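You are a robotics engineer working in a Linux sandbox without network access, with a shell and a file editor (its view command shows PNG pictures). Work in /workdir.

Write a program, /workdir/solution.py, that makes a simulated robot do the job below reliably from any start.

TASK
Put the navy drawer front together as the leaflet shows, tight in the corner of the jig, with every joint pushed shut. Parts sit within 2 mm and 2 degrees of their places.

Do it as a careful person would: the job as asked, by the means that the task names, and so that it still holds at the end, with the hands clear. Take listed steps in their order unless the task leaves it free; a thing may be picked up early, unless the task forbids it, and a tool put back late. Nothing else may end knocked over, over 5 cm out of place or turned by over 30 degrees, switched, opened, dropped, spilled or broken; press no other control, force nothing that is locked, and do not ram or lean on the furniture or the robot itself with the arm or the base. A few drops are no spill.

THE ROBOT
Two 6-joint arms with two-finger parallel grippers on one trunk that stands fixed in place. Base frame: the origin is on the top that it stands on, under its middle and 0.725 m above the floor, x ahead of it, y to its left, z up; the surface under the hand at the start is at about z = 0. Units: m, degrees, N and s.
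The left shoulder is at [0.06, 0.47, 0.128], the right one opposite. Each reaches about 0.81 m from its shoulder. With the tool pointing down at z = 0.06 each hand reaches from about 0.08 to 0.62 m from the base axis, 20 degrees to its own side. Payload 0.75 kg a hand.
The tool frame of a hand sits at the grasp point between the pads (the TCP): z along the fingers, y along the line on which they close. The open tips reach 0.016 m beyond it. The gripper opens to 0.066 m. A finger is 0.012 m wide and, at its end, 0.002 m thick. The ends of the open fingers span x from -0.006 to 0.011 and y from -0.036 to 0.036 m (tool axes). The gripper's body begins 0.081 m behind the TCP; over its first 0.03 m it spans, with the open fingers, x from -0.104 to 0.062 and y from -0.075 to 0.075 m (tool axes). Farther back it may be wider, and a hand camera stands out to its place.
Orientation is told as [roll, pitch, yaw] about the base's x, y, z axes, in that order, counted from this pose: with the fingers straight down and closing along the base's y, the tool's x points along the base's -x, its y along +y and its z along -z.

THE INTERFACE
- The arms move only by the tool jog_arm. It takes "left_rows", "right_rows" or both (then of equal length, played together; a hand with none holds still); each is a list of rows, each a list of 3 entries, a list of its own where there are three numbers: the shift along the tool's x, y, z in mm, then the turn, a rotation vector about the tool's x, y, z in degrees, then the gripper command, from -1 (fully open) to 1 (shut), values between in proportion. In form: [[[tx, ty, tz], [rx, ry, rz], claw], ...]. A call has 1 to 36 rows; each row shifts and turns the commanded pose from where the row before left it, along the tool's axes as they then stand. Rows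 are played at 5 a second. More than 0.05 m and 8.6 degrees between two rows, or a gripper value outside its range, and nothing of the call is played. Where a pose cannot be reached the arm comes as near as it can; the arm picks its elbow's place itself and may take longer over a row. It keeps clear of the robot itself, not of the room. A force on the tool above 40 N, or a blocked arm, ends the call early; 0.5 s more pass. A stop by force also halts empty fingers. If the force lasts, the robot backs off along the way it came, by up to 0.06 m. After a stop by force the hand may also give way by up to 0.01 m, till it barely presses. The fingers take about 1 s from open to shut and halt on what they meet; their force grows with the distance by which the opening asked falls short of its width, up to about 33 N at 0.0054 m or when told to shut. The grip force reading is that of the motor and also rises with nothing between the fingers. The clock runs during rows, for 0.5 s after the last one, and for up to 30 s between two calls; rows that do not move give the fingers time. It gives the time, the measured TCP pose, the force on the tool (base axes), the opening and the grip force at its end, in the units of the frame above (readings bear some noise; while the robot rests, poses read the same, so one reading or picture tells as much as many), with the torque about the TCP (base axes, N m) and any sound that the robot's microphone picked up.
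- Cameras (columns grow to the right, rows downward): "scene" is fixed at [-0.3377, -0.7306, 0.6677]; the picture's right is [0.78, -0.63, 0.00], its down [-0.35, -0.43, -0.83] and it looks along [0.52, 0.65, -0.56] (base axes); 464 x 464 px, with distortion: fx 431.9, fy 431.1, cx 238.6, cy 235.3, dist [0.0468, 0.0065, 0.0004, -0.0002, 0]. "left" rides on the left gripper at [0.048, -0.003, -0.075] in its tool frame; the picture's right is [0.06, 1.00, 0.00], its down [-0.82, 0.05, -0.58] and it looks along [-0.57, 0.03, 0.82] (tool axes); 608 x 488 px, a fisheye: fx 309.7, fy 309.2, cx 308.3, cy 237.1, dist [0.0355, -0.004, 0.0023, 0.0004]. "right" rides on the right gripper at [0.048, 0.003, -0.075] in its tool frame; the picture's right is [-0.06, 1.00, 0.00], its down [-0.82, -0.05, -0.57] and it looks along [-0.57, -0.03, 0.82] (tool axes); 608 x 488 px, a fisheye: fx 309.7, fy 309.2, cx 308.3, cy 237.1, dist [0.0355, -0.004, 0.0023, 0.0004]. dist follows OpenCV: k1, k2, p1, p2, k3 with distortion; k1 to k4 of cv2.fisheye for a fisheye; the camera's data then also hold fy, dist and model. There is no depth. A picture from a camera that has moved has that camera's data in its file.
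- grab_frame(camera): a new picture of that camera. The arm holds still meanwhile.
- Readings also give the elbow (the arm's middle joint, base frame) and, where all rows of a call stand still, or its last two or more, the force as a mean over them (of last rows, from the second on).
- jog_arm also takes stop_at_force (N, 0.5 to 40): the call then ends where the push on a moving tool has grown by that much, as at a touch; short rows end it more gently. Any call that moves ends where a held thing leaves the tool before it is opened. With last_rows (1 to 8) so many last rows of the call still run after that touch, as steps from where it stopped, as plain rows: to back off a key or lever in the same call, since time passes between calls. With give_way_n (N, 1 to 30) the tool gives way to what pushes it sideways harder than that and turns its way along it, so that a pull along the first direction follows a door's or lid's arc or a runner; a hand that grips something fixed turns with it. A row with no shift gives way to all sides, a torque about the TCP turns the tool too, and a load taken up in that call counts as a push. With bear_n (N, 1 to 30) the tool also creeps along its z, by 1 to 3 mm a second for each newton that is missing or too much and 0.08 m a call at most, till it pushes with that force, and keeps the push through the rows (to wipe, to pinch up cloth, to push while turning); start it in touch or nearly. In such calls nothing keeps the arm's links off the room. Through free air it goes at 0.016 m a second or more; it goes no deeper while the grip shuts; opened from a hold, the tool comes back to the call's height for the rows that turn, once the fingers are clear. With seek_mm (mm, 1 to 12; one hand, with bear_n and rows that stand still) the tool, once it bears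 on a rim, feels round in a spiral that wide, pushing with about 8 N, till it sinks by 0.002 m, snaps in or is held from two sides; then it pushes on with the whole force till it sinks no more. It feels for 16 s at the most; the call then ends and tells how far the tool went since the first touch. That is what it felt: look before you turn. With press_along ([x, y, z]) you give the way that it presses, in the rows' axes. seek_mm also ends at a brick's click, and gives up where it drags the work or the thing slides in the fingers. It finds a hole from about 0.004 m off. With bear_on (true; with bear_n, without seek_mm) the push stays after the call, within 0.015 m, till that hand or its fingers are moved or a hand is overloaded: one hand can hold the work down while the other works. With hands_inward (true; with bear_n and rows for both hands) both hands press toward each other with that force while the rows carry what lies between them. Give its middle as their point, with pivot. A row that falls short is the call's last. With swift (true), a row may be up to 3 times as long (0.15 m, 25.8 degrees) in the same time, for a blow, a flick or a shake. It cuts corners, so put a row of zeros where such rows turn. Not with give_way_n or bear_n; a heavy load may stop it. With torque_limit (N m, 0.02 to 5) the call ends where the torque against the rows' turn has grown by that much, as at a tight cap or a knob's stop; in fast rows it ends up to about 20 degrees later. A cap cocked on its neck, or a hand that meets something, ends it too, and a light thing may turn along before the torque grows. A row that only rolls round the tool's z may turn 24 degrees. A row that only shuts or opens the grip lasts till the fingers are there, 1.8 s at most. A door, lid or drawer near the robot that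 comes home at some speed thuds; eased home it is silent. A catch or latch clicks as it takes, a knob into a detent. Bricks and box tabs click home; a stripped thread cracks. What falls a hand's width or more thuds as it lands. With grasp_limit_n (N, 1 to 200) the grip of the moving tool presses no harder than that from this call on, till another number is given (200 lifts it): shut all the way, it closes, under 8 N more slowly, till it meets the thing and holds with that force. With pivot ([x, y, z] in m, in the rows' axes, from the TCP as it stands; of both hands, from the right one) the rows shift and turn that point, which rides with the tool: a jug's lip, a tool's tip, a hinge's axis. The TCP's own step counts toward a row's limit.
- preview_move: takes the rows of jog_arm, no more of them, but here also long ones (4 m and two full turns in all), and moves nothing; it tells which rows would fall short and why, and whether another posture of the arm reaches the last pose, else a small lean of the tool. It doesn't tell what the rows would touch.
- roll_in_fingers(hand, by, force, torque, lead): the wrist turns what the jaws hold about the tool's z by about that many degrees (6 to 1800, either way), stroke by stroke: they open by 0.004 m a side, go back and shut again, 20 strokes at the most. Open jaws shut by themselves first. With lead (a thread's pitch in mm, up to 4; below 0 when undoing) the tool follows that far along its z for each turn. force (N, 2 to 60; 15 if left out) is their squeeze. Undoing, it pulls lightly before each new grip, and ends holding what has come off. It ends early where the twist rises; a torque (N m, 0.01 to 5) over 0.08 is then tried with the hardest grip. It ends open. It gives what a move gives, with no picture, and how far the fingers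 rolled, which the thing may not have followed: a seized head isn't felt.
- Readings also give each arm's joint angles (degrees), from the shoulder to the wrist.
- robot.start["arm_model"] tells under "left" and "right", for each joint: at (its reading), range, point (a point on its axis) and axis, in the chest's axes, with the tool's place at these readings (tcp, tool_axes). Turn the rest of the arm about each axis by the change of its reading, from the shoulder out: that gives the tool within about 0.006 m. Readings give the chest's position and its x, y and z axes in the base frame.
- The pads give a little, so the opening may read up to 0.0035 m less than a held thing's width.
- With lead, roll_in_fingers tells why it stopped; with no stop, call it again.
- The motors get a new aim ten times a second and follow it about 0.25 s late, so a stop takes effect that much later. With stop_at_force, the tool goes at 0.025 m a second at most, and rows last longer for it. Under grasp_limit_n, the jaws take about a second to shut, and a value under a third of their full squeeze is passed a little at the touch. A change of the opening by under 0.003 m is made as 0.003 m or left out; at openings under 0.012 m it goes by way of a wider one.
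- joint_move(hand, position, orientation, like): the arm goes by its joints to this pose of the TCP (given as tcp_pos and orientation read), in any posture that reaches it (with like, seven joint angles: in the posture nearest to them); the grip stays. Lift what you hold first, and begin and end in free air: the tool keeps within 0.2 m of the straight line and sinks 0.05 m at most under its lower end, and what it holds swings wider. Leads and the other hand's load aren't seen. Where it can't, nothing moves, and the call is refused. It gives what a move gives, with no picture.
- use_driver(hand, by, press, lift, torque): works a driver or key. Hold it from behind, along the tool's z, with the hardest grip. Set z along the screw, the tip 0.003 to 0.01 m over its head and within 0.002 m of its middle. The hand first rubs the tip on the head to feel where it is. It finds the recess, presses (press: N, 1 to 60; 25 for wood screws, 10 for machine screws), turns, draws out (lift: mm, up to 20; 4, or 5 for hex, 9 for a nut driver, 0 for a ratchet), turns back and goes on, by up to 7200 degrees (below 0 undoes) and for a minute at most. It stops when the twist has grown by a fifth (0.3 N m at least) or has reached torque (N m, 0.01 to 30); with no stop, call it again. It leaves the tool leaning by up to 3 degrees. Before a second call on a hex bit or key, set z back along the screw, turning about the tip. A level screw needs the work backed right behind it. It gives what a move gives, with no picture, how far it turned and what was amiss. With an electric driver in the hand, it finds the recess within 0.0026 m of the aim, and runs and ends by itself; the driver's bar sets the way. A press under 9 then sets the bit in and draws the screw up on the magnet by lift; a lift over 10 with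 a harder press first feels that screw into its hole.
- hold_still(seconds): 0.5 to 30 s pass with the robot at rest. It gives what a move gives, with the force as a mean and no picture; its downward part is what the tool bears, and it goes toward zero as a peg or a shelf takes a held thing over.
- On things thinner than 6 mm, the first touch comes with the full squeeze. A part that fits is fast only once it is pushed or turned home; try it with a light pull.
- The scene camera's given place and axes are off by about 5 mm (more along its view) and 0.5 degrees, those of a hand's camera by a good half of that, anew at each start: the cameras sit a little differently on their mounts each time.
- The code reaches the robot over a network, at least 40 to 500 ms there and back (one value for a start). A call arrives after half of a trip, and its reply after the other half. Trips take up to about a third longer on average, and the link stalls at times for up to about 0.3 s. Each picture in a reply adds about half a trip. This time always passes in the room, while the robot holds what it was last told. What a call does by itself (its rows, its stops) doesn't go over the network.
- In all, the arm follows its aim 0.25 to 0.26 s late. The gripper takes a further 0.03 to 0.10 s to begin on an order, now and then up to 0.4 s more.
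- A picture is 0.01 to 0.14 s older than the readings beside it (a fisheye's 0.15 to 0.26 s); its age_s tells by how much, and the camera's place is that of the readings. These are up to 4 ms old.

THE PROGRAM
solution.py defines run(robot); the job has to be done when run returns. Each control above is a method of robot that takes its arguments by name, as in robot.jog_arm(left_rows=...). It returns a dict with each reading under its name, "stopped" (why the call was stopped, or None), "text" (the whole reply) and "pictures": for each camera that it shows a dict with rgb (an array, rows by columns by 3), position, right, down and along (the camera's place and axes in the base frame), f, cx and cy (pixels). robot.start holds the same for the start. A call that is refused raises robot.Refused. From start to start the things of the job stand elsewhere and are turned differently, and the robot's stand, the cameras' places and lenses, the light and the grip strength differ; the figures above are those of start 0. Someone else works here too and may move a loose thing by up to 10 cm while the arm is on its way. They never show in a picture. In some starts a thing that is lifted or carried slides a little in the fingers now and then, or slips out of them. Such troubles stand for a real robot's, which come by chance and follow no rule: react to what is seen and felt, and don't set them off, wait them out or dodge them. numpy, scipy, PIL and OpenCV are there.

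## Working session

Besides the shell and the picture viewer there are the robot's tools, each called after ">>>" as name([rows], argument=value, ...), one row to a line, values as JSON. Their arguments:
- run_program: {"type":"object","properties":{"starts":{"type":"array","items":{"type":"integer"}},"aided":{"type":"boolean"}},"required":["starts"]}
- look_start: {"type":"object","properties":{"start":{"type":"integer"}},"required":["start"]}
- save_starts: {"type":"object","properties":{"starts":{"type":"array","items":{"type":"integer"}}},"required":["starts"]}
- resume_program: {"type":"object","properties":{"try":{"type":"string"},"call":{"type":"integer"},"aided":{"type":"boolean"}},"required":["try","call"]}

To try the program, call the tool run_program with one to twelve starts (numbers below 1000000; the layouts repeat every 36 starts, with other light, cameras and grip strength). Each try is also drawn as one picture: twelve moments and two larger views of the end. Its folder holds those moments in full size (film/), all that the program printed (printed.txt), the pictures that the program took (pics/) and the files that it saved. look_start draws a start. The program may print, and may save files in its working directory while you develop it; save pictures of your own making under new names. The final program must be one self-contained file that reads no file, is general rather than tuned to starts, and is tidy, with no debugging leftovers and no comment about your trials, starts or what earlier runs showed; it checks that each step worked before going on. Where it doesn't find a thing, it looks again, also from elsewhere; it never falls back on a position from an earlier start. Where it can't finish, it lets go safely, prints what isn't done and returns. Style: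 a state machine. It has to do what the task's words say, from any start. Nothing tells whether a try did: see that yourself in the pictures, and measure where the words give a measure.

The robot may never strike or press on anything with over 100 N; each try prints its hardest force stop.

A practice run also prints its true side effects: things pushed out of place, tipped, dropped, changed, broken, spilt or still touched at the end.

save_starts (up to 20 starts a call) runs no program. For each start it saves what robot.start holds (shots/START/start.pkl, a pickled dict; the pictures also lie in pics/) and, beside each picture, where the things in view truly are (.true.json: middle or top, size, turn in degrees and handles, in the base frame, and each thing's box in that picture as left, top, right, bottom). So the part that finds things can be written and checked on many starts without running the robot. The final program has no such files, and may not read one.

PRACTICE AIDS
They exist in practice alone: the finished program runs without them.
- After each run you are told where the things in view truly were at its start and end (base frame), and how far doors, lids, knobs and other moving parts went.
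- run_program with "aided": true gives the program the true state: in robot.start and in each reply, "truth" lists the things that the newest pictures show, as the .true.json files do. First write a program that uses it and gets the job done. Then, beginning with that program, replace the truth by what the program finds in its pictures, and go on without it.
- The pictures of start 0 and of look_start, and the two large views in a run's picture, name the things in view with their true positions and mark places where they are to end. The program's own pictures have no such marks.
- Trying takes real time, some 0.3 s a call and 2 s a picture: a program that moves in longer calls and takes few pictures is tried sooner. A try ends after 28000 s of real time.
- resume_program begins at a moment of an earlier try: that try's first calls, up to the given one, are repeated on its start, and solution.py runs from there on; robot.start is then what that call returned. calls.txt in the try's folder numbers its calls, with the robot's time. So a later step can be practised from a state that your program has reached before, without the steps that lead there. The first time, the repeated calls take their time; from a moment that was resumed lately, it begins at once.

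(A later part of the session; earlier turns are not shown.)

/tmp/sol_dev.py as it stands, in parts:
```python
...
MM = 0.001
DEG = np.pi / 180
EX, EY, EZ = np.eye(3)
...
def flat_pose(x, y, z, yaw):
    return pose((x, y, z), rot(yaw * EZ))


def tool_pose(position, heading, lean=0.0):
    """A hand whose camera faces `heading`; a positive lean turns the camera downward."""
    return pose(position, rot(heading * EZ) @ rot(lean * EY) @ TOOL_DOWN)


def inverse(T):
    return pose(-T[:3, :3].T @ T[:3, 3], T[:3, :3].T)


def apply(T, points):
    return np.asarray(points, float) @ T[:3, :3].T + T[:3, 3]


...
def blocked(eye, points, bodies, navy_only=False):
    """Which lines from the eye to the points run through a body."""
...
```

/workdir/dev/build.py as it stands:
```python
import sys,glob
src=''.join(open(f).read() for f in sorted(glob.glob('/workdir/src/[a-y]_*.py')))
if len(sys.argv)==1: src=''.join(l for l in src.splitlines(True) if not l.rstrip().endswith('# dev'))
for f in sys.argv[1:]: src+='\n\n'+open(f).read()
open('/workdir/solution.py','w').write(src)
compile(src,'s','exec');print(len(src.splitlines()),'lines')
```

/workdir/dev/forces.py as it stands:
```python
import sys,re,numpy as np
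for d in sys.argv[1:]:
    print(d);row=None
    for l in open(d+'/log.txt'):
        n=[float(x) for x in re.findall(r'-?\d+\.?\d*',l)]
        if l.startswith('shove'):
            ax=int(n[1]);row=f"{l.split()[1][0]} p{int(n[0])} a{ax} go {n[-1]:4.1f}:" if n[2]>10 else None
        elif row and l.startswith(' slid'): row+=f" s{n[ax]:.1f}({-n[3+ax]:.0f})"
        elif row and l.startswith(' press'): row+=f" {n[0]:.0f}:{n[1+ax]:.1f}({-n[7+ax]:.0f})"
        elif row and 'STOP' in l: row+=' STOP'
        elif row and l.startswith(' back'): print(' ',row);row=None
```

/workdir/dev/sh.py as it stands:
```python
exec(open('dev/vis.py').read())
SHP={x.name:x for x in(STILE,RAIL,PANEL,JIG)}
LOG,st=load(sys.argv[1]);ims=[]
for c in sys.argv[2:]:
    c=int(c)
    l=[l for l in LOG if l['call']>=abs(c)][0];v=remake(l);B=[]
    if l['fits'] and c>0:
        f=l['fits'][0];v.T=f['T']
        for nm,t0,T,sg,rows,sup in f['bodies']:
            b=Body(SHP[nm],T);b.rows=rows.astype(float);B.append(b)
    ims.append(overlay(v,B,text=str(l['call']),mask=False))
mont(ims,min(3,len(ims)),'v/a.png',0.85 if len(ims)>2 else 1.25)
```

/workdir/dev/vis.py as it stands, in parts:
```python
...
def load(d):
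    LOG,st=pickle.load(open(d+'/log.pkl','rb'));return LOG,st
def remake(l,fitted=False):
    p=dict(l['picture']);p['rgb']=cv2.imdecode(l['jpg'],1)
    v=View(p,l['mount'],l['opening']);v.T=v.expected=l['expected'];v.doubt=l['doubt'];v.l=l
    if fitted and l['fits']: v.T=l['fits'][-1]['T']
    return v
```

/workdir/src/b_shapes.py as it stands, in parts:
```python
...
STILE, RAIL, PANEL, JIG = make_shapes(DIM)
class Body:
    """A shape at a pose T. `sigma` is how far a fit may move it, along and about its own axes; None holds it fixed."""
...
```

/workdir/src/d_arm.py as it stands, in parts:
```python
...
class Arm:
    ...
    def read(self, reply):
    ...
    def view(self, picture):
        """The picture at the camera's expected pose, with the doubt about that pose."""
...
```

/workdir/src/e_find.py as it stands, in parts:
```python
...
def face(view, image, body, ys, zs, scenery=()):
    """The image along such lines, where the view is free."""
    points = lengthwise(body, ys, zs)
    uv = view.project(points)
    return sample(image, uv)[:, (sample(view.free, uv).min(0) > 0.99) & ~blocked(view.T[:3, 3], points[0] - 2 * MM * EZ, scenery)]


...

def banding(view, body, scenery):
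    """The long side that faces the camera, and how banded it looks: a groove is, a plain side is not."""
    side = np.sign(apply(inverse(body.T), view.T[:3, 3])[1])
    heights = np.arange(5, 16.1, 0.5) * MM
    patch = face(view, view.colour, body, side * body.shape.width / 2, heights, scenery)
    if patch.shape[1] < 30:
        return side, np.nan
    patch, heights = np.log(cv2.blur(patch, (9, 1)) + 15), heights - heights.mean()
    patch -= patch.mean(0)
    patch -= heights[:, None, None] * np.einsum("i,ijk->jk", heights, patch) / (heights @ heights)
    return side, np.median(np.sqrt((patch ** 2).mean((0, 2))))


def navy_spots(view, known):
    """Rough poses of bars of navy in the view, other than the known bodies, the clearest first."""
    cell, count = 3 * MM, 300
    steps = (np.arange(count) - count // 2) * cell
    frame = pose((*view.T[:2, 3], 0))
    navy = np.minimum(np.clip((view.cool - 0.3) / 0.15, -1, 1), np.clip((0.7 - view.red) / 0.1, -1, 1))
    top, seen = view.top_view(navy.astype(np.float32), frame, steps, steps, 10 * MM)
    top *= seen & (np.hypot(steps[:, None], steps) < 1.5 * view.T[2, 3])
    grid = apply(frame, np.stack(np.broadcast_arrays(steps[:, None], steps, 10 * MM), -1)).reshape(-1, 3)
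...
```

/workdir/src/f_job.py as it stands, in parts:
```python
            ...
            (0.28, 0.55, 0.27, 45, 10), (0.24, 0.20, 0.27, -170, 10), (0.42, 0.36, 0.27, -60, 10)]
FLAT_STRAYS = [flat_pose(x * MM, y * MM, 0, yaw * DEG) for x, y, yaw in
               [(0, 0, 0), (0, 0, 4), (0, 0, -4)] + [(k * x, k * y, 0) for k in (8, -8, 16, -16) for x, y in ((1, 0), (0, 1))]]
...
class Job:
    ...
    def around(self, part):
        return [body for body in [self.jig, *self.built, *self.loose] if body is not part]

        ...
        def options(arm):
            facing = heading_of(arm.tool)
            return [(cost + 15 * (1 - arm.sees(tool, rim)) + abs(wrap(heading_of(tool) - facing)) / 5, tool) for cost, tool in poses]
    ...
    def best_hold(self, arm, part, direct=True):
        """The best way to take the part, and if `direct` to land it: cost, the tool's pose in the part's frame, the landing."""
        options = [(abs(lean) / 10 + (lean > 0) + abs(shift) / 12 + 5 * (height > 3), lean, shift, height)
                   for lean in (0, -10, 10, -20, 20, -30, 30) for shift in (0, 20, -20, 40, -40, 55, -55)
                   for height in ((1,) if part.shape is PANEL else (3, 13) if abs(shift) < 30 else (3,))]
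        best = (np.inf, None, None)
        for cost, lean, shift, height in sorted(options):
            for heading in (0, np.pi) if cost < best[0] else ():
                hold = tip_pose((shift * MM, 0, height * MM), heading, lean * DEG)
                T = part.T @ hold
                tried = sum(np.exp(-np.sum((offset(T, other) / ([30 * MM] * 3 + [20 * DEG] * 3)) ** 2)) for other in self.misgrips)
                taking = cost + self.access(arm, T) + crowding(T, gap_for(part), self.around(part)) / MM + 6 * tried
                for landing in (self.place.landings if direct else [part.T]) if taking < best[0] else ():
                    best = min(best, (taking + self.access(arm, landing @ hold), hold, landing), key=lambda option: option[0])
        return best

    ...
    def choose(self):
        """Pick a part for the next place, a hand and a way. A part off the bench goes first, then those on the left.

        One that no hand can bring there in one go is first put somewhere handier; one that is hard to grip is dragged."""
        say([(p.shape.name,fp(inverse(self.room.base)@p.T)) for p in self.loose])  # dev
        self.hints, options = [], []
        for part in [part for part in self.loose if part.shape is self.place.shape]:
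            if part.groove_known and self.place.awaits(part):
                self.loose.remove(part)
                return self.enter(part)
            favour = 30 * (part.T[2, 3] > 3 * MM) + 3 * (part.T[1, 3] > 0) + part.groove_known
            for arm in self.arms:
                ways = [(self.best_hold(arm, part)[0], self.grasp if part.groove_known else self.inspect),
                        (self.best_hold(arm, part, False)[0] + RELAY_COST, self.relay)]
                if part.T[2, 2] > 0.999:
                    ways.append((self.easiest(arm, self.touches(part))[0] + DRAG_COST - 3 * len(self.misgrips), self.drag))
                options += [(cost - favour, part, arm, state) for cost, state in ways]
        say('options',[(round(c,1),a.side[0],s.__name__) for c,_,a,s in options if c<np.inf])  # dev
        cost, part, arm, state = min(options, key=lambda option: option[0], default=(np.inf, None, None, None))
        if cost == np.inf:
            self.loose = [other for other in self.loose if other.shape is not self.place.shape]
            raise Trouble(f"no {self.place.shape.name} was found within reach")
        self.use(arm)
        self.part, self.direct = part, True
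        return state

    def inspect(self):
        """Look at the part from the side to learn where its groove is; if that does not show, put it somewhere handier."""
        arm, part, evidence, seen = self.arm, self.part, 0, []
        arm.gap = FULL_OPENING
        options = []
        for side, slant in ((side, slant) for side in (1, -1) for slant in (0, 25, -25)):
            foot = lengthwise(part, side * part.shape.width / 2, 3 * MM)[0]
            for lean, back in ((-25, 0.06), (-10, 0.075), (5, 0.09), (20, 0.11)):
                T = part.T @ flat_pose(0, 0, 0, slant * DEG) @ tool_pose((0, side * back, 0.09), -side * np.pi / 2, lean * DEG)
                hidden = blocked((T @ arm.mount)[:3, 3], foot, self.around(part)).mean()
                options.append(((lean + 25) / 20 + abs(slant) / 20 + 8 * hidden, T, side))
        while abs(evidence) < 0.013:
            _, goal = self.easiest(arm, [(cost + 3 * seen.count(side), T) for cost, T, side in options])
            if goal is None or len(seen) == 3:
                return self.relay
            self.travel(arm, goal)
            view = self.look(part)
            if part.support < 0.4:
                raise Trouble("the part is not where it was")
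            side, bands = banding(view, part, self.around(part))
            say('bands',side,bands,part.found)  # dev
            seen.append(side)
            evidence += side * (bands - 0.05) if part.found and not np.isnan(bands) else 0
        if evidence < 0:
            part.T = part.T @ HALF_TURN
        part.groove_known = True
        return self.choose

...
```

View /workdir/v/a.png

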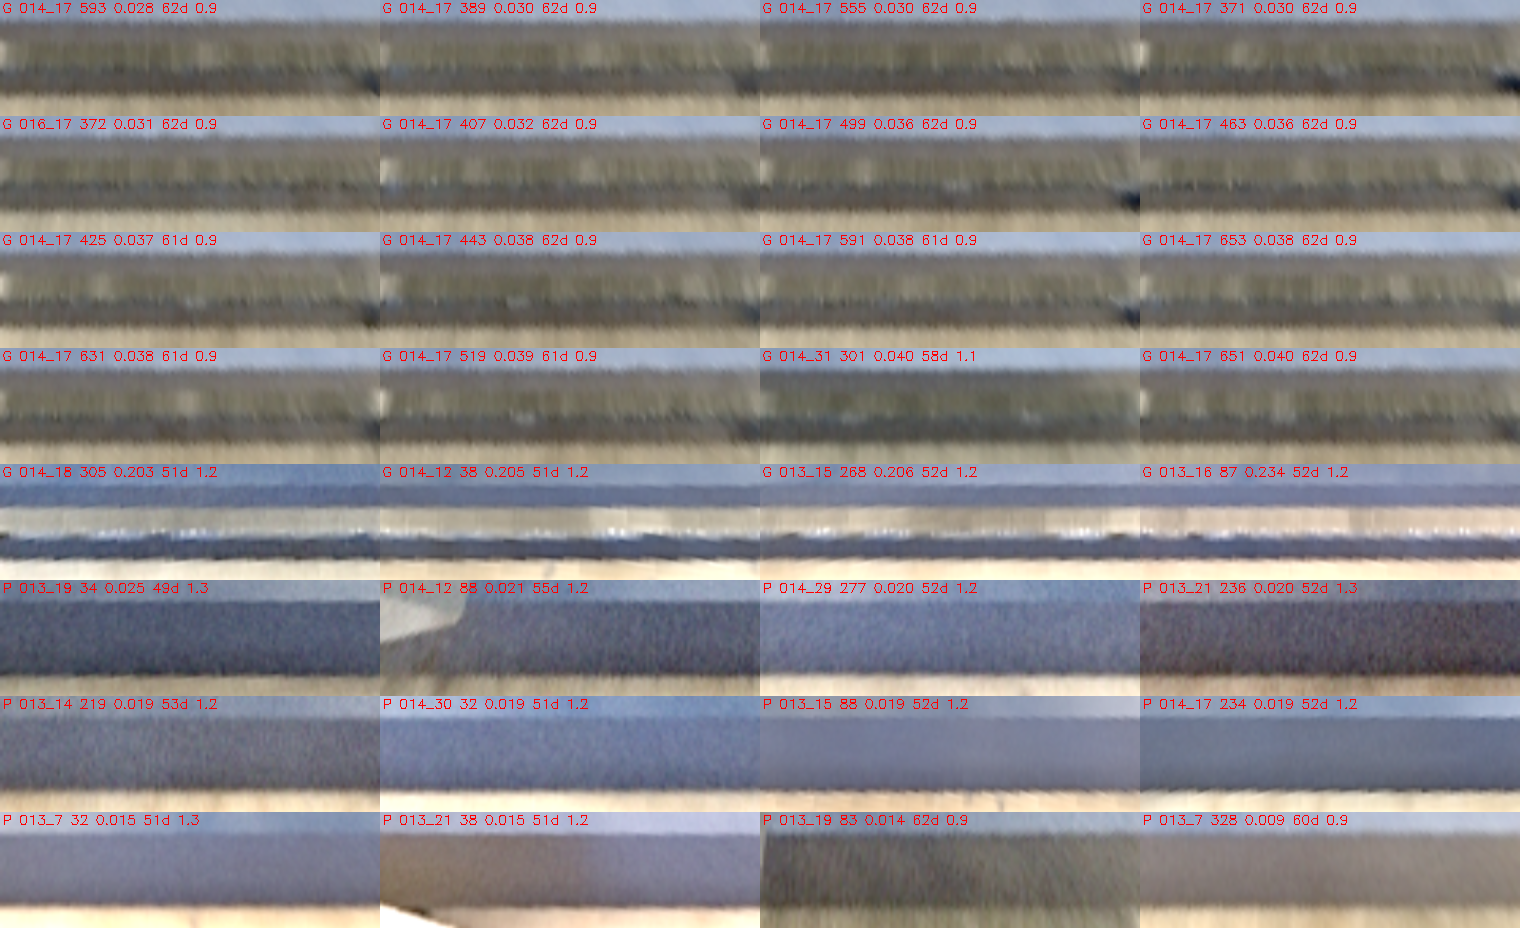

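```bash
cd /workdir && cat > dev/g3.py <<'E'
exec(open('dev/vis.py').read())
O=[o for o in pickle.load(open('dev/sides.pkl','rb')) if not np.isnan(o['bands'])]
zs=np.arange(24,-5,-0.5)
def feats(o):
    S=np.log(o['strip'][:,o['free']]+15);out=[]
    for lo,hi,deg in ((5,16,1),(3.5,15.5,1),(3,16,1)):
        k=(zs>=lo)&(zs<=hi);V=np.vander(zs[k]-10,deg+1);P=np.eye(k.sum())-V@np.linalg.pinv(V)
        R=np.einsum('ij,jkl->ikl',P,S[k])
        seg=[np.median(x,1) for x in np.array_split(R,3,1)]
        out.append(np.median([np.sqrt((s**2).mean()) for s in seg]))
    band=lambda a,b:S[(zs>=a)&(zs<=b)].mean(0)
    d=band(8,11.5)-(band(14,16)+band(3,5))/2
    out+=[np.median(d[:,0]-d[:,2]),np.median(d[:,0])]
    return out
F=np.array([feats(o) for o in O]);g=np.array([o['groove'] for o in O]);el=np.array([np.degrees(np.arctan2(o['eye'][2],abs(o['eye'][1])-.0245)) for o in O])
np.set_printoptions(precision=3)
for i in range(F.shape[1]): print(i,'plain top',np.sort(F[~g,i])[[0,len(F[~g])//2,-3,-2,-1]],'groove low steep',np.sort(F[g&(el>55),i])[:3],'shallow',np.sort(F[g&(el<=55),i])[:3])
print(g.sum(),(~g).sum(),(el>55).sum())
E
OMP_NUM_THREADS=1 python3 dev/g3.py
```

```text
0 plain top [0.01  0.018 0.021 0.025 0.026] groove low steep [0.031 0.032 0.035] shallow [0.07  0.094 0.094]
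1 plain top [0.008 0.022 0.026 0.027 0.028] groove low steep [0.03  0.031 0.033] shallow [0.072 0.114 0.123]
2 plain top [0.01  0.024 0.028 0.029 0.03 ] groove low steep [0.031 0.032 0.034] shallow [0.071 0.115 0.127]
3 plain top [-0.013 -0.005  0.003  0.004  0.005] groove low steep [0.065 0.069 0.075] shallow [0.108 0.192 0.269]
4 plain top [0.019 0.054 0.062 0.068 0.069] groove low steep [-0.025  0.015  0.037] shallow [0.135 0.25  0.26 ]
108 59 49
```

```bash
cd /workdir && python3 - <<'E'
def sub(fn,old,new,cnt=1):
    s=open(fn).read();assert s.count(old)==cnt,(fn,old[:60],s.count(old));open(fn,'w').write(s.replace(old,new))
def between(fn,a,b,new):
    s=open(fn).read();i=s.index(a);j=s.index(b,i);open(fn,'w').write(s[:i]+new+s[j:])
F,J='src/e_find.py','src/f_job.py'
between(F,'def banding(','def navy_spots(','''def banding(view, body, scenery):
    """The long side that faces the camera, and how much warmer its middle band is: a groove shows bare wood."""
    side = np.sign(apply(inverse(body.T), view.T[:3, 3])[1])
    heights = np.array([(3, 4, 5), (8.5, 9.75, 11), (14, 15, 16)]) * MM
    patch = np.log(face(view, view.colour, body, side * body.shape.width / 2, heights.ravel(), scenery) + 15)
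    if patch.shape[1] < 30:
        return side, np.nan
    low, middle, high = (patch[..., 0] - patch[..., 2]).reshape(3, 3, -1).mean(1)
    return side, np.median(middle - (low + high) / 2)


''')
sub(F,'points[0] - 2 * MM * EZ, scenery','points[0] - 1.5 * MM * EZ, scenery')
sub(J,'''            for lean, back in ((-25, 0.06), (-10, 0.075), (5, 0.09), (20, 0.11)):
                T = part.T @ flat_pose(0, 0, 0, slant * DEG) @ tool_pose((0, side * back, 0.09), -side * np.pi / 2, lean * DEG)
                hidden = blocked((T @ arm.mount)[:3, 3], foot, self.around(part)).mean()
                options.append(((lean + 25) / 20 + abs(slant) / 20 + 8 * hidden, T, side))
        while abs(evidence) < 0.013:''','''            for lean, back, height, cost in SIDE_VIEWS:
                T = part.T @ flat_pose(0, 0, 0, slant * DEG) @ tool_pose((0, side * back, height), -side * np.pi / 2, lean * DEG)
                hidden = blocked((T @ arm.mount)[:3, 3], foot, self.around(part)).mean()
                options.append((cost + abs(slant) / 20 + 8 * hidden, T, side))
        while abs(evidence) < 0.018:''')
sub(J,'side * (bands - 0.05)','side * (bands - 0.028)')
sub(J,'FLAT_STRAYS =','''SIDE_VIEWS = [(-25, 0.06, 0.09, 0), (-10, 0.08, 0.075, 0.7), (5, 0.11, 0.072, 1.5), (20, 0.14, 0.072, 2.5),
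              (-10, 0.06, 0.075, 3), (5, 0.08, 0.072, 3.5), (20, 0.10, 0.072, 4)]       # lean, way back, height, cost
FLAT_STRAYS =''')
sub(J,"[(round(c,1),a.side[0],s.__name__) for c,_,a,s in options if c<np.inf]","*[f'{c:.1f}{a.side[0]}-{s.__name__}' for c,_,a,s in options if c<np.inf]")
E
cat > dev/g4.py <<'E'
exec(open('dev/vis.py').read())
R={0:[],1:[]}
for o in pickle.load(open('dev/sides.pkl','rb')):
    v=remake(dict(o['l'],fits=[]));v.T=o['camT'];R[int(o['groove'])].append(float(banding(v,Body(STILE if o['name']=='stile' else RAIL,o['T']),[Body(JIG,np.eye(4))])[1]))
print(np.sort(R[0])[[0,-3,-2,-1]].round(3).tolist(),np.sort(R[1])[:4].round(3).tolist())
E
OMP_NUM_THREADS=1 python3 dev/g4.py; sed -n '/def grasp/,/def holding/p' src/f_job.py; python3 dev/sh.py runs/016_start0 39 41 45
```

```text
[-0.02, 0.002, 0.002, 0.004] [0.06, 0.063, 0.069, 0.069]
    def grasp(self):
        arm, part = self.arm, self.part
        cost, hold, landing = self.best_hold(arm, part, self.direct)
        if cost == np.inf:
            raise Trouble("the part is out of reach")
        say('hold',self.direct,round(cost,1),ft(hold),np.arcsin(hold[0,2])/DEG)  # dev
        arm.gap = FULL_OPENING
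        self.travel(arm, part.T @ raised(hold, 0.07))
        self.track()
        arm.gap = gap_for(part)
        arm.move(part.T @ raised(hold, 0.04), pace=12 * MM)
        self.track()
        for _ in range(5):
            arm.move(part.T @ raised(hold, part.shape.height + 4 * MM), pace=8 * MM)
            self.track()
            miss = apply(inverse(part.T), tip_of(arm.tool)) - tip_of(hold)
            say('hover',miss/MM)  # dev
            if abs(miss[1]) < (arm.opening - part.shape.width) / 2 - 2.2 * MM:
                break
        self.misgrips.append(part.T @ hold)
        for _ in range(3):
            arm.move(part.T @ hold, pace=6 * MM, touch=True)
            self.track()
            miss = apply(inverse(part.T), tip_of(arm.tool)) - tip_of(hold)
            say('down',miss/MM,arm.force)  # dev
            if miss[2] < 2.5 * MM:
                break
        if miss[2] > 4 * MM:
            raise Trouble("the fingers did not get down beside the part")
        arm.grip(0)
        self.held, self.landing, self.setbacks = inverse(pose(miss * (1, 0, 1)) @ hold), landing if self.direct else None, 0
        self.loose.remove(part)
        say('grip',arm.opening*1000,self.robot.last[arm.side+'_finger_force'],arm.force)  # dev
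        self.feel_load()
        self.misgrips = []
        return self.carry

    def holding(self):
```

View /workdir/v/a.png

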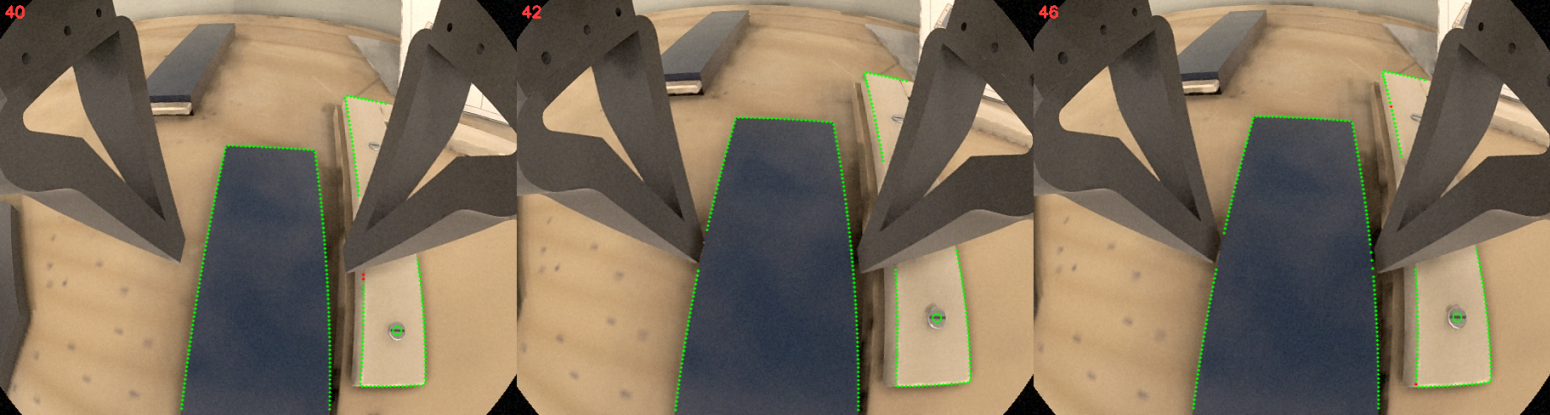

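```bash
cd /workdir && sed -i 's|crowding(T, gap_for(part), self.around(part)) / MM + 6|3 * crowding(T, gap_for(part), self.around(part)) / MM + 6|' src/f_job.py && grep -c '3 \* crowding' src/f_job.py; python3 dev/build.py dev/hook.py
```

```text
1
1726 lines
```

>>> run_program(starts=[125,139,134,135,136,141,110,114,116,117,128,130])

```text
start 125: the program ran to its end; ended at 732 s after 411 calls; force stops 3, the hardest at 47 N; side effects: none; picture: runs/017_start125/film.png
truly, at the start (base frame, m): short stile middle [0.209, -0.469, 0.01], turned -95.0 degrees; short stile middle [0.387, 0.268, 0.01], turned 155.0 degrees; long rail middle [0.454, 0.428, 0.01], turned -20.0 degrees; long rail middle [0.335, -0.264, 0.01], turned -5.0 degrees; center panel middle [0.413, -0.367, 0.006], turned -2.0 degrees; leaflet middle [0.62, -0.062, 0.133], turned -84.0 degrees
truly, at the end (base frame, m): short stile middle [0.34, -0.135, 0.022], turned 0.0 degrees; short stile middle [0.34, 0.116, 0.022], turned 180.0 degrees; long rail middle [0.386, -0.01, 0.022], turned 90.0 degrees; long rail middle [0.296, -0.01, 0.022], turned -90.0 degrees; center panel middle [0.341, -0.009, 0.018], turned 90.0 degrees
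The drawer front is together in the corner of the jig.

start 139: the program ran to its end; ended at 723 s after 384 calls; force stops 0; side effects: none; picture: runs/017_start139/film.png
truly, at the start (base frame, m): short stile middle [0.194, -0.403, 0.01], turned -84.0 degrees; short stile middle [0.278, 0.346, 0.01], turned 2.0 degrees; long rail middle [0.249, 0.502, 0.01], turned -41.0 degrees; long rail middle [0.179, -0.109, 0.01], turned -71.0 degrees; center panel middle [0.521, -0.276, 0.006], turned -61.0 degrees; leaflet middle [0.635, 0.067, 0.133], turned -86.0 degrees
truly, at the end (base frame, m): short stile middle [0.34, -0.035, 0.022], turned 0.0 degrees; short stile middle [0.339, 0.216, 0.022], turned 180.0 degrees; long rail middle [0.385, 0.09, 0.022], turned 90.0 degrees; long rail middle [0.295, 0.09, 0.022], turned -90.0 degrees; center panel middle [0.34, 0.09, 0.018], turned -90.0 degrees
The drawer front is together in the corner of the jig.

start 134: the program ran to its end; ended at 644 s after 318 calls; force stops 0; side effects: none; picture: runs/017_start134/film.png
truly, at the start (base frame, m): short stile middle [0.391, -0.348, 0.01], turned -159.0 degrees; short stile middle [0.26, 0.319, 0.01], turned -166.0 degrees; long rail middle [0.239, 0.497, 0.01], turned -61.0 degrees; long rail middle [0.291, -0.16, 0.01], turned 3.0 degrees; center panel middle [0.384, -0.246, 0.006], turned 4.0 degrees; leaflet middle [0.594, 0.101, 0.133], turned -91.0 degrees
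truly, at the end (base frame, m): short stile middle [0.34, -0.035, 0.022], turned 0.0 degrees; short stile middle [0.34, 0.216, 0.022], turned 180.0 degrees; long rail middle [0.386, 0.09, 0.022], turned 90.0 degrees; long rail middle [0.296, 0.09, 0.022], turned -90.0 degrees; center panel middle [0.341, 0.091, 0.018], turned 90.0 degrees
The drawer front is together in the corner of the jig.

start 135: the program ran to its end; ended at 701 s after 385 calls; force stops 0; side effects: none; picture: runs/017_start135/film.png
truly, at the start (base frame, m): short stile middle [0.421, -0.405, 0.01], turned 89.0 degrees; short stile middle [0.322, 0.249, 0.01], turned -16.0 degrees; long rail middle [0.264, 0.386, 0.01], turned -158.0 degrees; long rail middle [0.324, -0.26, 0.01], turned 6.0 degrees; center panel middle [0.257, -0.355, 0.006], turned 3.0 degrees; leaflet middle [0.576, 0.08, 0.133], turned -92.0 degrees
truly, at the end (base frame, m): short stile middle [0.34, -0.136, 0.022], turned 0.0 degrees; short stile middle [0.34, 0.116, 0.022], turned 180.0 degrees; long rail middle [0.385, -0.01, 0.022], turned 90.0 degrees; long rail middle [0.295, -0.01, 0.022], turned -90.0 degrees; center panel middle [0.34, -0.009, 0.018], turned 90.0 degrees
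The drawer front is together in the corner of the jig.

start 136: the program ran to its end; ended at 735 s after 389 calls; force stops 0; side effects: none; picture: runs/017_start136/film.png
truly, at the start (base frame, m): short stile middle [0.382, -0.367, 0.01], turned 173.0 degrees; short stile middle [0.363, 0.345, 0.01], turned 19.0 degrees; long rail middle [0.341, 0.537, 0.01], turned -42.0 degrees; long rail middle [0.298, -0.158, 0.01], turned 2.0 degrees; center panel middle [0.388, -0.265, 0.006], turned -1.0 degrees; leaflet middle [0.612, 0.1, 0.133], turned -99.0 degrees
truly, at the end (base frame, m): short stile middle [0.34, -0.036, 0.022], turned 0.0 degrees; short stile middle [0.34, 0.216, 0.022], turned 180.0 degrees; long rail middle [0.385, 0.09, 0.022], turned 90.0 degrees; long rail middle [0.295, 0.09, 0.022], turned -90.0 degrees; center panel middle [0.34, 0.09, 0.018], turned 90.0 degrees
The drawer front is together in the corner of the jig.

start 141: the program ran to its end; ended at 710 s after 358 calls; force stops 0; side effects: none; picture: runs/017_start141/film.png
truly, at the start (base frame, m): short stile middle [0.228, -0.539, 0.01], turned 34.0 degrees; short stile middle [0.335, 0.254, 0.01], turned -27.0 degrees; long rail middle [0.288, 0.41, 0.01], turned 1.0 degrees; long rail middle [0.394, -0.248, 0.01], turned -2.0 degrees; center panel middle [0.464, -0.386, 0.006], turned 8.0 degrees; leaflet middle [0.625, -0.065, 0.133], turned -91.0 degrees
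truly, at the end (base frame, m): short stile middle [0.34, -0.136, 0.022], turned 0.0 degrees; short stile middle [0.34, 0.116, 0.022], turned -180.0 degrees; long rail middle [0.386, -0.01, 0.022], turned 90.0 degrees; long rail middle [0.295, -0.01, 0.022], turned -90.0 degrees; center panel middle [0.34, -0.009, 0.018], turned 90.0 degrees
The drawer front is together in the corner of the jig.

start 110: the program ran to its end; ended at 710 s after 332 calls; force stops 0; side effects: none; picture: runs/017_start110/film.png
truly, at the start (base frame, m): short stile middle [0.299, -0.454, 0.01], turned -168.0 degrees; short stile middle [0.231, 0.261, 0.01], turned 180.0 degrees; long rail middle [0.254, 0.337, 0.01], turned 177.0 degrees; long rail middle [0.253, -0.219, 0.01], turned 3.0 degrees; center panel middle [0.31, -0.308, 0.006], turned -6.0 degrees; leaflet middle [0.652, 0.141, 0.133], turned -90.0 degrees
truly, at the end (base frame, m): short stile middle [0.34, -0.086, 0.022], turned 0.0 degrees; short stile middle [0.34, 0.166, 0.022], turned -180.0 degrees; long rail middle [0.385, 0.04, 0.022], turned 90.0 degrees; long rail middle [0.295, 0.04, 0.022], turned -90.0 degrees; center panel middle [0.34, 0.041, 0.018], turned 90.0 degrees
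The drawer front is together in the corner of the jig.

start 114: the program ran to its end; ended at 700 s after 387 calls; force stops 0; side effects: none; picture: runs/017_start114/film.png
truly, at the start (base frame, m): short stile middle [0.39, -0.478, 0.01], turned 138.0 degrees; short stile middle [0.33, 0.255, 0.01], turned -175.0 degrees; long rail middle [0.441, 0.361, 0.01], turned -163.0 degrees; long rail middle [0.351, -0.264, 0.01], turned 6.0 degrees; center panel middle [0.355, -0.348, 0.006], turned 1.0 degrees; leaflet middle [0.606, 0.039, 0.133], turned -87.0 degrees
truly, at the end (base frame, m): short stile middle [0.34, -0.135, 0.022], turned 0.0 degrees; short stile middle [0.34, 0.116, 0.022], turned 180.0 degrees; long rail middle [0.386, -0.01, 0.022], turned 90.0 degrees; long rail middle [0.296, -0.01, 0.022], turned -90.0 degrees; center panel middle [0.341, -0.009, 0.018], turned 90.0 degrees
The drawer front is together in the corner of the jig.

start 116: the program ran to its end; ended at 775 s after 439 calls; force stops 0; side effects: none; picture: runs/017_start116/film.png
truly, at the start (base frame, m): short stile middle [0.318, -0.508, 0.01], turned -143.0 degrees; short stile middle [0.223, 0.246, 0.01], turned 14.0 degrees; long rail middle [0.391, 0.406, 0.01], turned -8.0 degrees; long rail middle [0.377, -0.271, 0.01], turned 0.0 degrees; center panel middle [0.36, -0.352, 0.006], turned 4.0 degrees; leaflet middle [0.633, 0.061, 0.133], turned -90.0 degrees
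truly, at the end (base frame, m): short stile middle [0.34, -0.135, 0.022], turned 0.0 degrees; short stile middle [0.34, 0.116, 0.022], turned -180.0 degrees; long rail middle [0.386, -0.01, 0.022], turned 90.0 degrees; long rail middle [0.295, -0.01, 0.022], turned -90.0 degrees; center panel middle [0.34, -0.009, 0.018], turned 90.0 degrees
The drawer front is together in the corner of the jig.

start 117: the program ran to its end; ended at 649 s after 348 calls; force stops 0; side effects: none; picture: runs/017_start117/film.png
truly, at the start (base frame, m): short stile middle [0.402, -0.49, 0.01], turned 151.0 degrees; short stile middle [0.283, 0.231, 0.01], turned 11.0 degrees; long rail middle [0.362, 0.456, 0.01], turned -16.0 degrees; long rail middle [0.416, -0.261, 0.01], turned -177.0 degrees; center panel middle [0.373, -0.364, 0.006], turned 0.0 degrees; leaflet middle [0.627, 0.013, 0.133], turned -97.0 degrees
truly, at the end (base frame, m): short stile middle [0.34, -0.136, 0.022], turned 0.0 degrees; short stile middle [0.34, 0.116, 0.022], turned 180.0 degrees; long rail middle [0.385, -0.01, 0.022], turned 90.0 degrees; long rail middle [0.295, -0.01, 0.022], turned -90.0 degrees; center panel middle [0.34, -0.009, 0.018], turned 90.0 degrees
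The drawer front is together in the corner of the jig.

start 128: the program ran to its end; ended at 668 s after 378 calls; force stops 0; side effects: none; picture: runs/017_start128/film.png
truly, at the start (base frame, m): short stile middle [0.35, -0.483, 0.01], turned 172.0 degrees; short stile middle [0.328, 0.247, 0.01], turned -25.0 degrees; long rail middle [0.316, 0.453, 0.01], turned -101.0 degrees; long rail middle [0.298, -0.255, 0.01], turned -9.0 degrees; center panel middle [0.355, -0.348, 0.006], turned 1.0 degrees; leaflet middle [0.586, -0.003, 0.133], turned -81.0 degrees
truly, at the end (base frame, m): short stile middle [0.34, -0.136, 0.022], turned 0.0 degrees; short stile middle [0.34, 0.116, 0.022], turned 180.0 degrees; long rail middle [0.385, -0.01, 0.022], turned 90.0 degrees; long rail middle [0.295, -0.01, 0.022], turned -90.0 degrees; center panel middle [0.34, -0.009, 0.018], turned 90.0 degrees
The drawer front is together in the corner of the jig.

start 130: the program ran to its end; ended at 692 s after 399 calls; force stops 1, the hardest at 46 N; side effects: none; picture: runs/017_start130/film.png
truly, at the start (base frame, m): short stile middle [0.29, -0.517, 0.01], turned 18.0 degrees; short stile middle [0.42, 0.21, 0.01], turned 16.0 degrees; long rail middle [0.202, 0.302, 0.01], turned -11.0 degrees; long rail middle [0.272, -0.323, 0.01], turned 1.0 degrees; center panel middle [0.305, -0.398, 0.006], turned 1.0 degrees; leaflet middle [0.561, -0.153, 0.133], turned -86.0 degrees
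truly, at the end (base frame, m): short stile middle [0.29, -0.185, 0.022], turned 0.0 degrees; short stile middle [0.29, 0.066, 0.022], turned -180.0 degrees; long rail middle [0.336, -0.06, 0.022], turned 90.0 degrees; long rail middle [0.245, -0.06, 0.022], turned -90.0 degrees; center panel middle [0.291, -0.059, 0.018], turned 90.0 degrees; leaflet middle [0.561, -0.153, 0.133], turned -86.0 degrees
The drawer front is together in the corner of the jig.
```

```bash
cd /workdir; for d in runs/017_start*; do echo "${d#runs/} pushes $(grep -c '^shove' $d/log.txt) bands $(grep '^bands' $d/log.txt | awk '{printf "%.3f ",$3}')"; grep -E 'TROUBLE|STOP|^refind|TEXT|^drag|^handy' $d/log.txt | grep -v 'TEXT.*stopped in\|STOP.*left the tool' | cut -c1-150 | head -12; done; python3 dev/forces.py runs/017_start125 runs/017_start130 runs/017_start116 | cut -c1-150
```

```text
017_start110 pushes 11 bands 0.011 0.312 0.364 -0.002 -0.006 
TROUBLE 144 stopped in row 1 (right hand): the held thing left the tool; the commanded pose is now the measured one
017_start114 pushes 14 bands -0.005 -0.006 0.270 -0.010 0.437 
TROUBLE 244 stopped in row 16 (right hand): the held thing left the tool; the commanded pose is now the measured one
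refind stile False [0. 0. 0. 0. 0. 0.]
017_start116 pushes 16 bands 0.317 0.348 -0.010 -0.004 -0.026 -0.018 0.377 -0.009 
TROUBLE 39 stopped in row 6 (left hand): the held thing left the tool; the commanded pose is now the measured one
TROUBLE 102 the part is not where it was
refind stile False [0. 0. 0. 0. 0. 0.]
017_start117 pushes 13 bands 0.409 -0.003 -0.002 0.391 
017_start125 pushes 13 bands 0.350 -0.000 -0.005 0.166 0.181 0.177 
  TEXT 289 ["right hand out of reach, approached as far as the arm can: row 2 (row 2: the arm would meet the robot's body; short by 0.007 m and 0.0 de
  TEXT 291 ["right hand out of reach, approached as far as the arm can: row 2 (row 2: the arm would meet the robot's body; short by 0.007 m and 0.0 de
  TEXT 293 ["right hand out of reach, approached as far as the arm can: row 1 (row 1: the arm would meet the robot's body; short by 0.005 m and 0.0 de
TROUBLE 298 the fingers did not get down beside the part
drag (np.float64(-2.0), array([0.1, 0. , 0. ])) [-197.8 -610.    37.7   -4.8]
  STOP 307 stopped in row 11 (right hand): the force on the tool passed its limit at 46 N (the readings are from after the stop); the commanded pose i
TROUBLE 307 stopped in row 11 (right hand): the force on the tool passed its limit at 46 N (the readings are from after the stop); the commanded pose 
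drag (np.float64(-2.0), array([0.1, 0. , 0. ])) [-196.  -610.2   37.7   -4.9]
  STOP 318 stopped in row 11 (right hand): the force on the tool passed its limit at 46 N (the readings are from after the stop); the commanded pose i
TROUBLE 318 stopped in row 11 (right hand): the force on the tool passed its limit at 46 N (the readings are from after the stop); the commanded pose 
drag (np.float64(-2.0), array([0.1, 0. , 0. ])) [-194.5 -609.9   37.7   -4.9]
  STOP 327 stopped in row 11 (right hand): the force on the tool passed its limit at 47 N (the readings are from after the stop); the commanded pose i
017_start128 pushes 15 bands -0.001 -0.008 -0.015 0.441 
refind stile False [0. 0. 0. 0. 0. 0.]
017_start130 pushes 13 bands 0.357 0.386 0.404 0.394 0.310 0.323 
  STOP 126 stopped in row 3 (right hand): the force on the tool passed its limit at 46 N (the readings are from after the stop); the commanded pose is
TROUBLE 126 stopped in row 3 (right hand): the force on the tool passed its limit at 46 N (the readings are from after the stop); the commanded pose i
refind rail False [0. 0. 0. 0. 0. 0.]
refind rail False [0. 0. 0. 0. 0. 0.]
refind rail False [0. 0. 0. 0. 0. 0.]
TROUBLE 134 the far rail is not where it was put
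TROUBLE 150 stopped in row 5 (right hand): the held thing left the tool; the commanded pose is now the measured one
refind rail True [-0.3  1.4  0.3 -0.2 -0.2  0.6]
017_start134 pushes 11 bands -0.014 0.180 -0.004 -0.010 
017_start135 pushes 15 bands -0.006 -0.004 0.261 0.276 0.284 0.444 
TROUBLE 34 the part is not where it was
TROUBLE 258 stopped in row 6 (right hand): the held thing left the tool; the commanded pose is now the measured one
017_start136 pushes 15 bands 0.389 -0.009 0.247 0.413 
TROUBLE 169 stopped in row 6 (right hand): the held thing left the tool; the commanded pose is now the measured one
017_start139 pushes 15 bands 0.417 0.329 -0.009 0.134 
017_start141 pushes 15 bands -0.006 0.452 -0.004 0.003 
runs/017_start125
  r p1 a1 go  3.6: s-2.5(7) 8:-2.2(4) 14:-0.7(10) 21:2.0(19) 28:1.6(28) 34:1.6(30)
  r p2 a0 go 24.7: s-5.7(6) 8:1.1(3) 14:1.9(13) 20:1.9(21) 26:1.9(20)
  r p2 a1 go  6.4: s-4.9(10) 8:-5.0(6) 14:-1.1(8) 21:2.0(18) 28:2.3(30) 34:2.3(36)
  r p3 a0 go 18.0: s-6.8(5) 8:-0.3(2) 14:0.6(12) 20:0.7(18) 26:0.7(19)
  r p3 a1 go  2.8: s-1.8(8) 8:-1.2(6) 14:1.0(10) 21:1.5(20) 28:1.4(25) 34:1.4(30)
  r p4 a1 go 19.8: s-0.2(5) 8:0.2(7) 14:0.2(12) 20:0.2(20) 26:0.1(23)
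runs/017_start130
  r p1 a1 go 14.1: s-6.0(11) 8:-3.4(4) 14:-2.3(13) 20:0.8(16) 26:1.2(29)
  r p2 a0 go 23.6: s-5.3(6) 8:-3.6(5) 14:1.7(10) 20:1.6(22) 26:1.8(22)
  r p2 a1 go  6.3: s-5.8(10) 8:-5.6(2) 14:-5.5(9) 21:-1.6(11) 28:1.1(22) 34:1.3(31)
  r p3 a0 go 19.8: s-8.2(5) 8:-5.2(4) 14:0.1(11) 20:0.3(19) 26:0.3(20)
  r p3 a1 go 16.5: s-6.5(14) 8:-6.3(3) 14:-4.7(8) 20:-4.4(18) 26:-1.3(19)
  r p3 a1 go  1.1: s-1.2(8) 8:-1.2(6) 14:-1.2(9) 21:-0.1(15) 28:0.4(24) 34:0.5(30)
  r p4 a1 go 18.8: s-0.9(5) 8:-0.8(6) 14:-0.7(13) 20:-0.3(18) 26:-0.1(24)
runs/017_start116
  r p1 a1 go  4.9: s-5.2(9) 8:-5.0(8) 14:-4.3(12) 19:-2.9(15) 25:0.1(22) 31:-0.0(30) 36:-0.0(29) 42:-0.0(30)
  r p2 a0 go 24.9: s-7.7(6) 8:-4.0(2) 14:0.8(11) 20:0.8(21) 26:0.8(21)
  r p2 a1 go 15.4: s-8.3(10) 8:-5.4(1) 14:-2.6(12) 20:1.3(16) 26:1.8(24)
  r p2 a0 go -0.3: s0.4(4) 8:1.6(5) 14:1.6(13) 21:1.9(18) 28:1.9(24) 34:1.9(25)
  r p3 a0 go 20.7: s-5.8(7) 8:-1.2(4) 14:1.7(11) 20:1.7(19) 26:1.8(23)
  r p3 a1 go 14.9: s-7.1(9) 8:-5.9(2) 14:-4.6(6) 20:0.1(12) 26:0.4(28)
  r p3 a0 go -0.9: s-1.4(5) 8:0.8(9) 14:1.2(12) 21:1.5(21) 28:1.6(25) 34:1.6(24)
  r p3 a1 go  0.8: s-0.3(4) 8:-0.2(6) 14:-0.2(11) 21:0.1(20) 28:0.1(25) 34:0.1(31)
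  r p4 a1 go 20.0: s-0.9(5) 8:-0.8(6) 14:-0.6(10) 20:-0.4(16) 26:-0.4(20)
```

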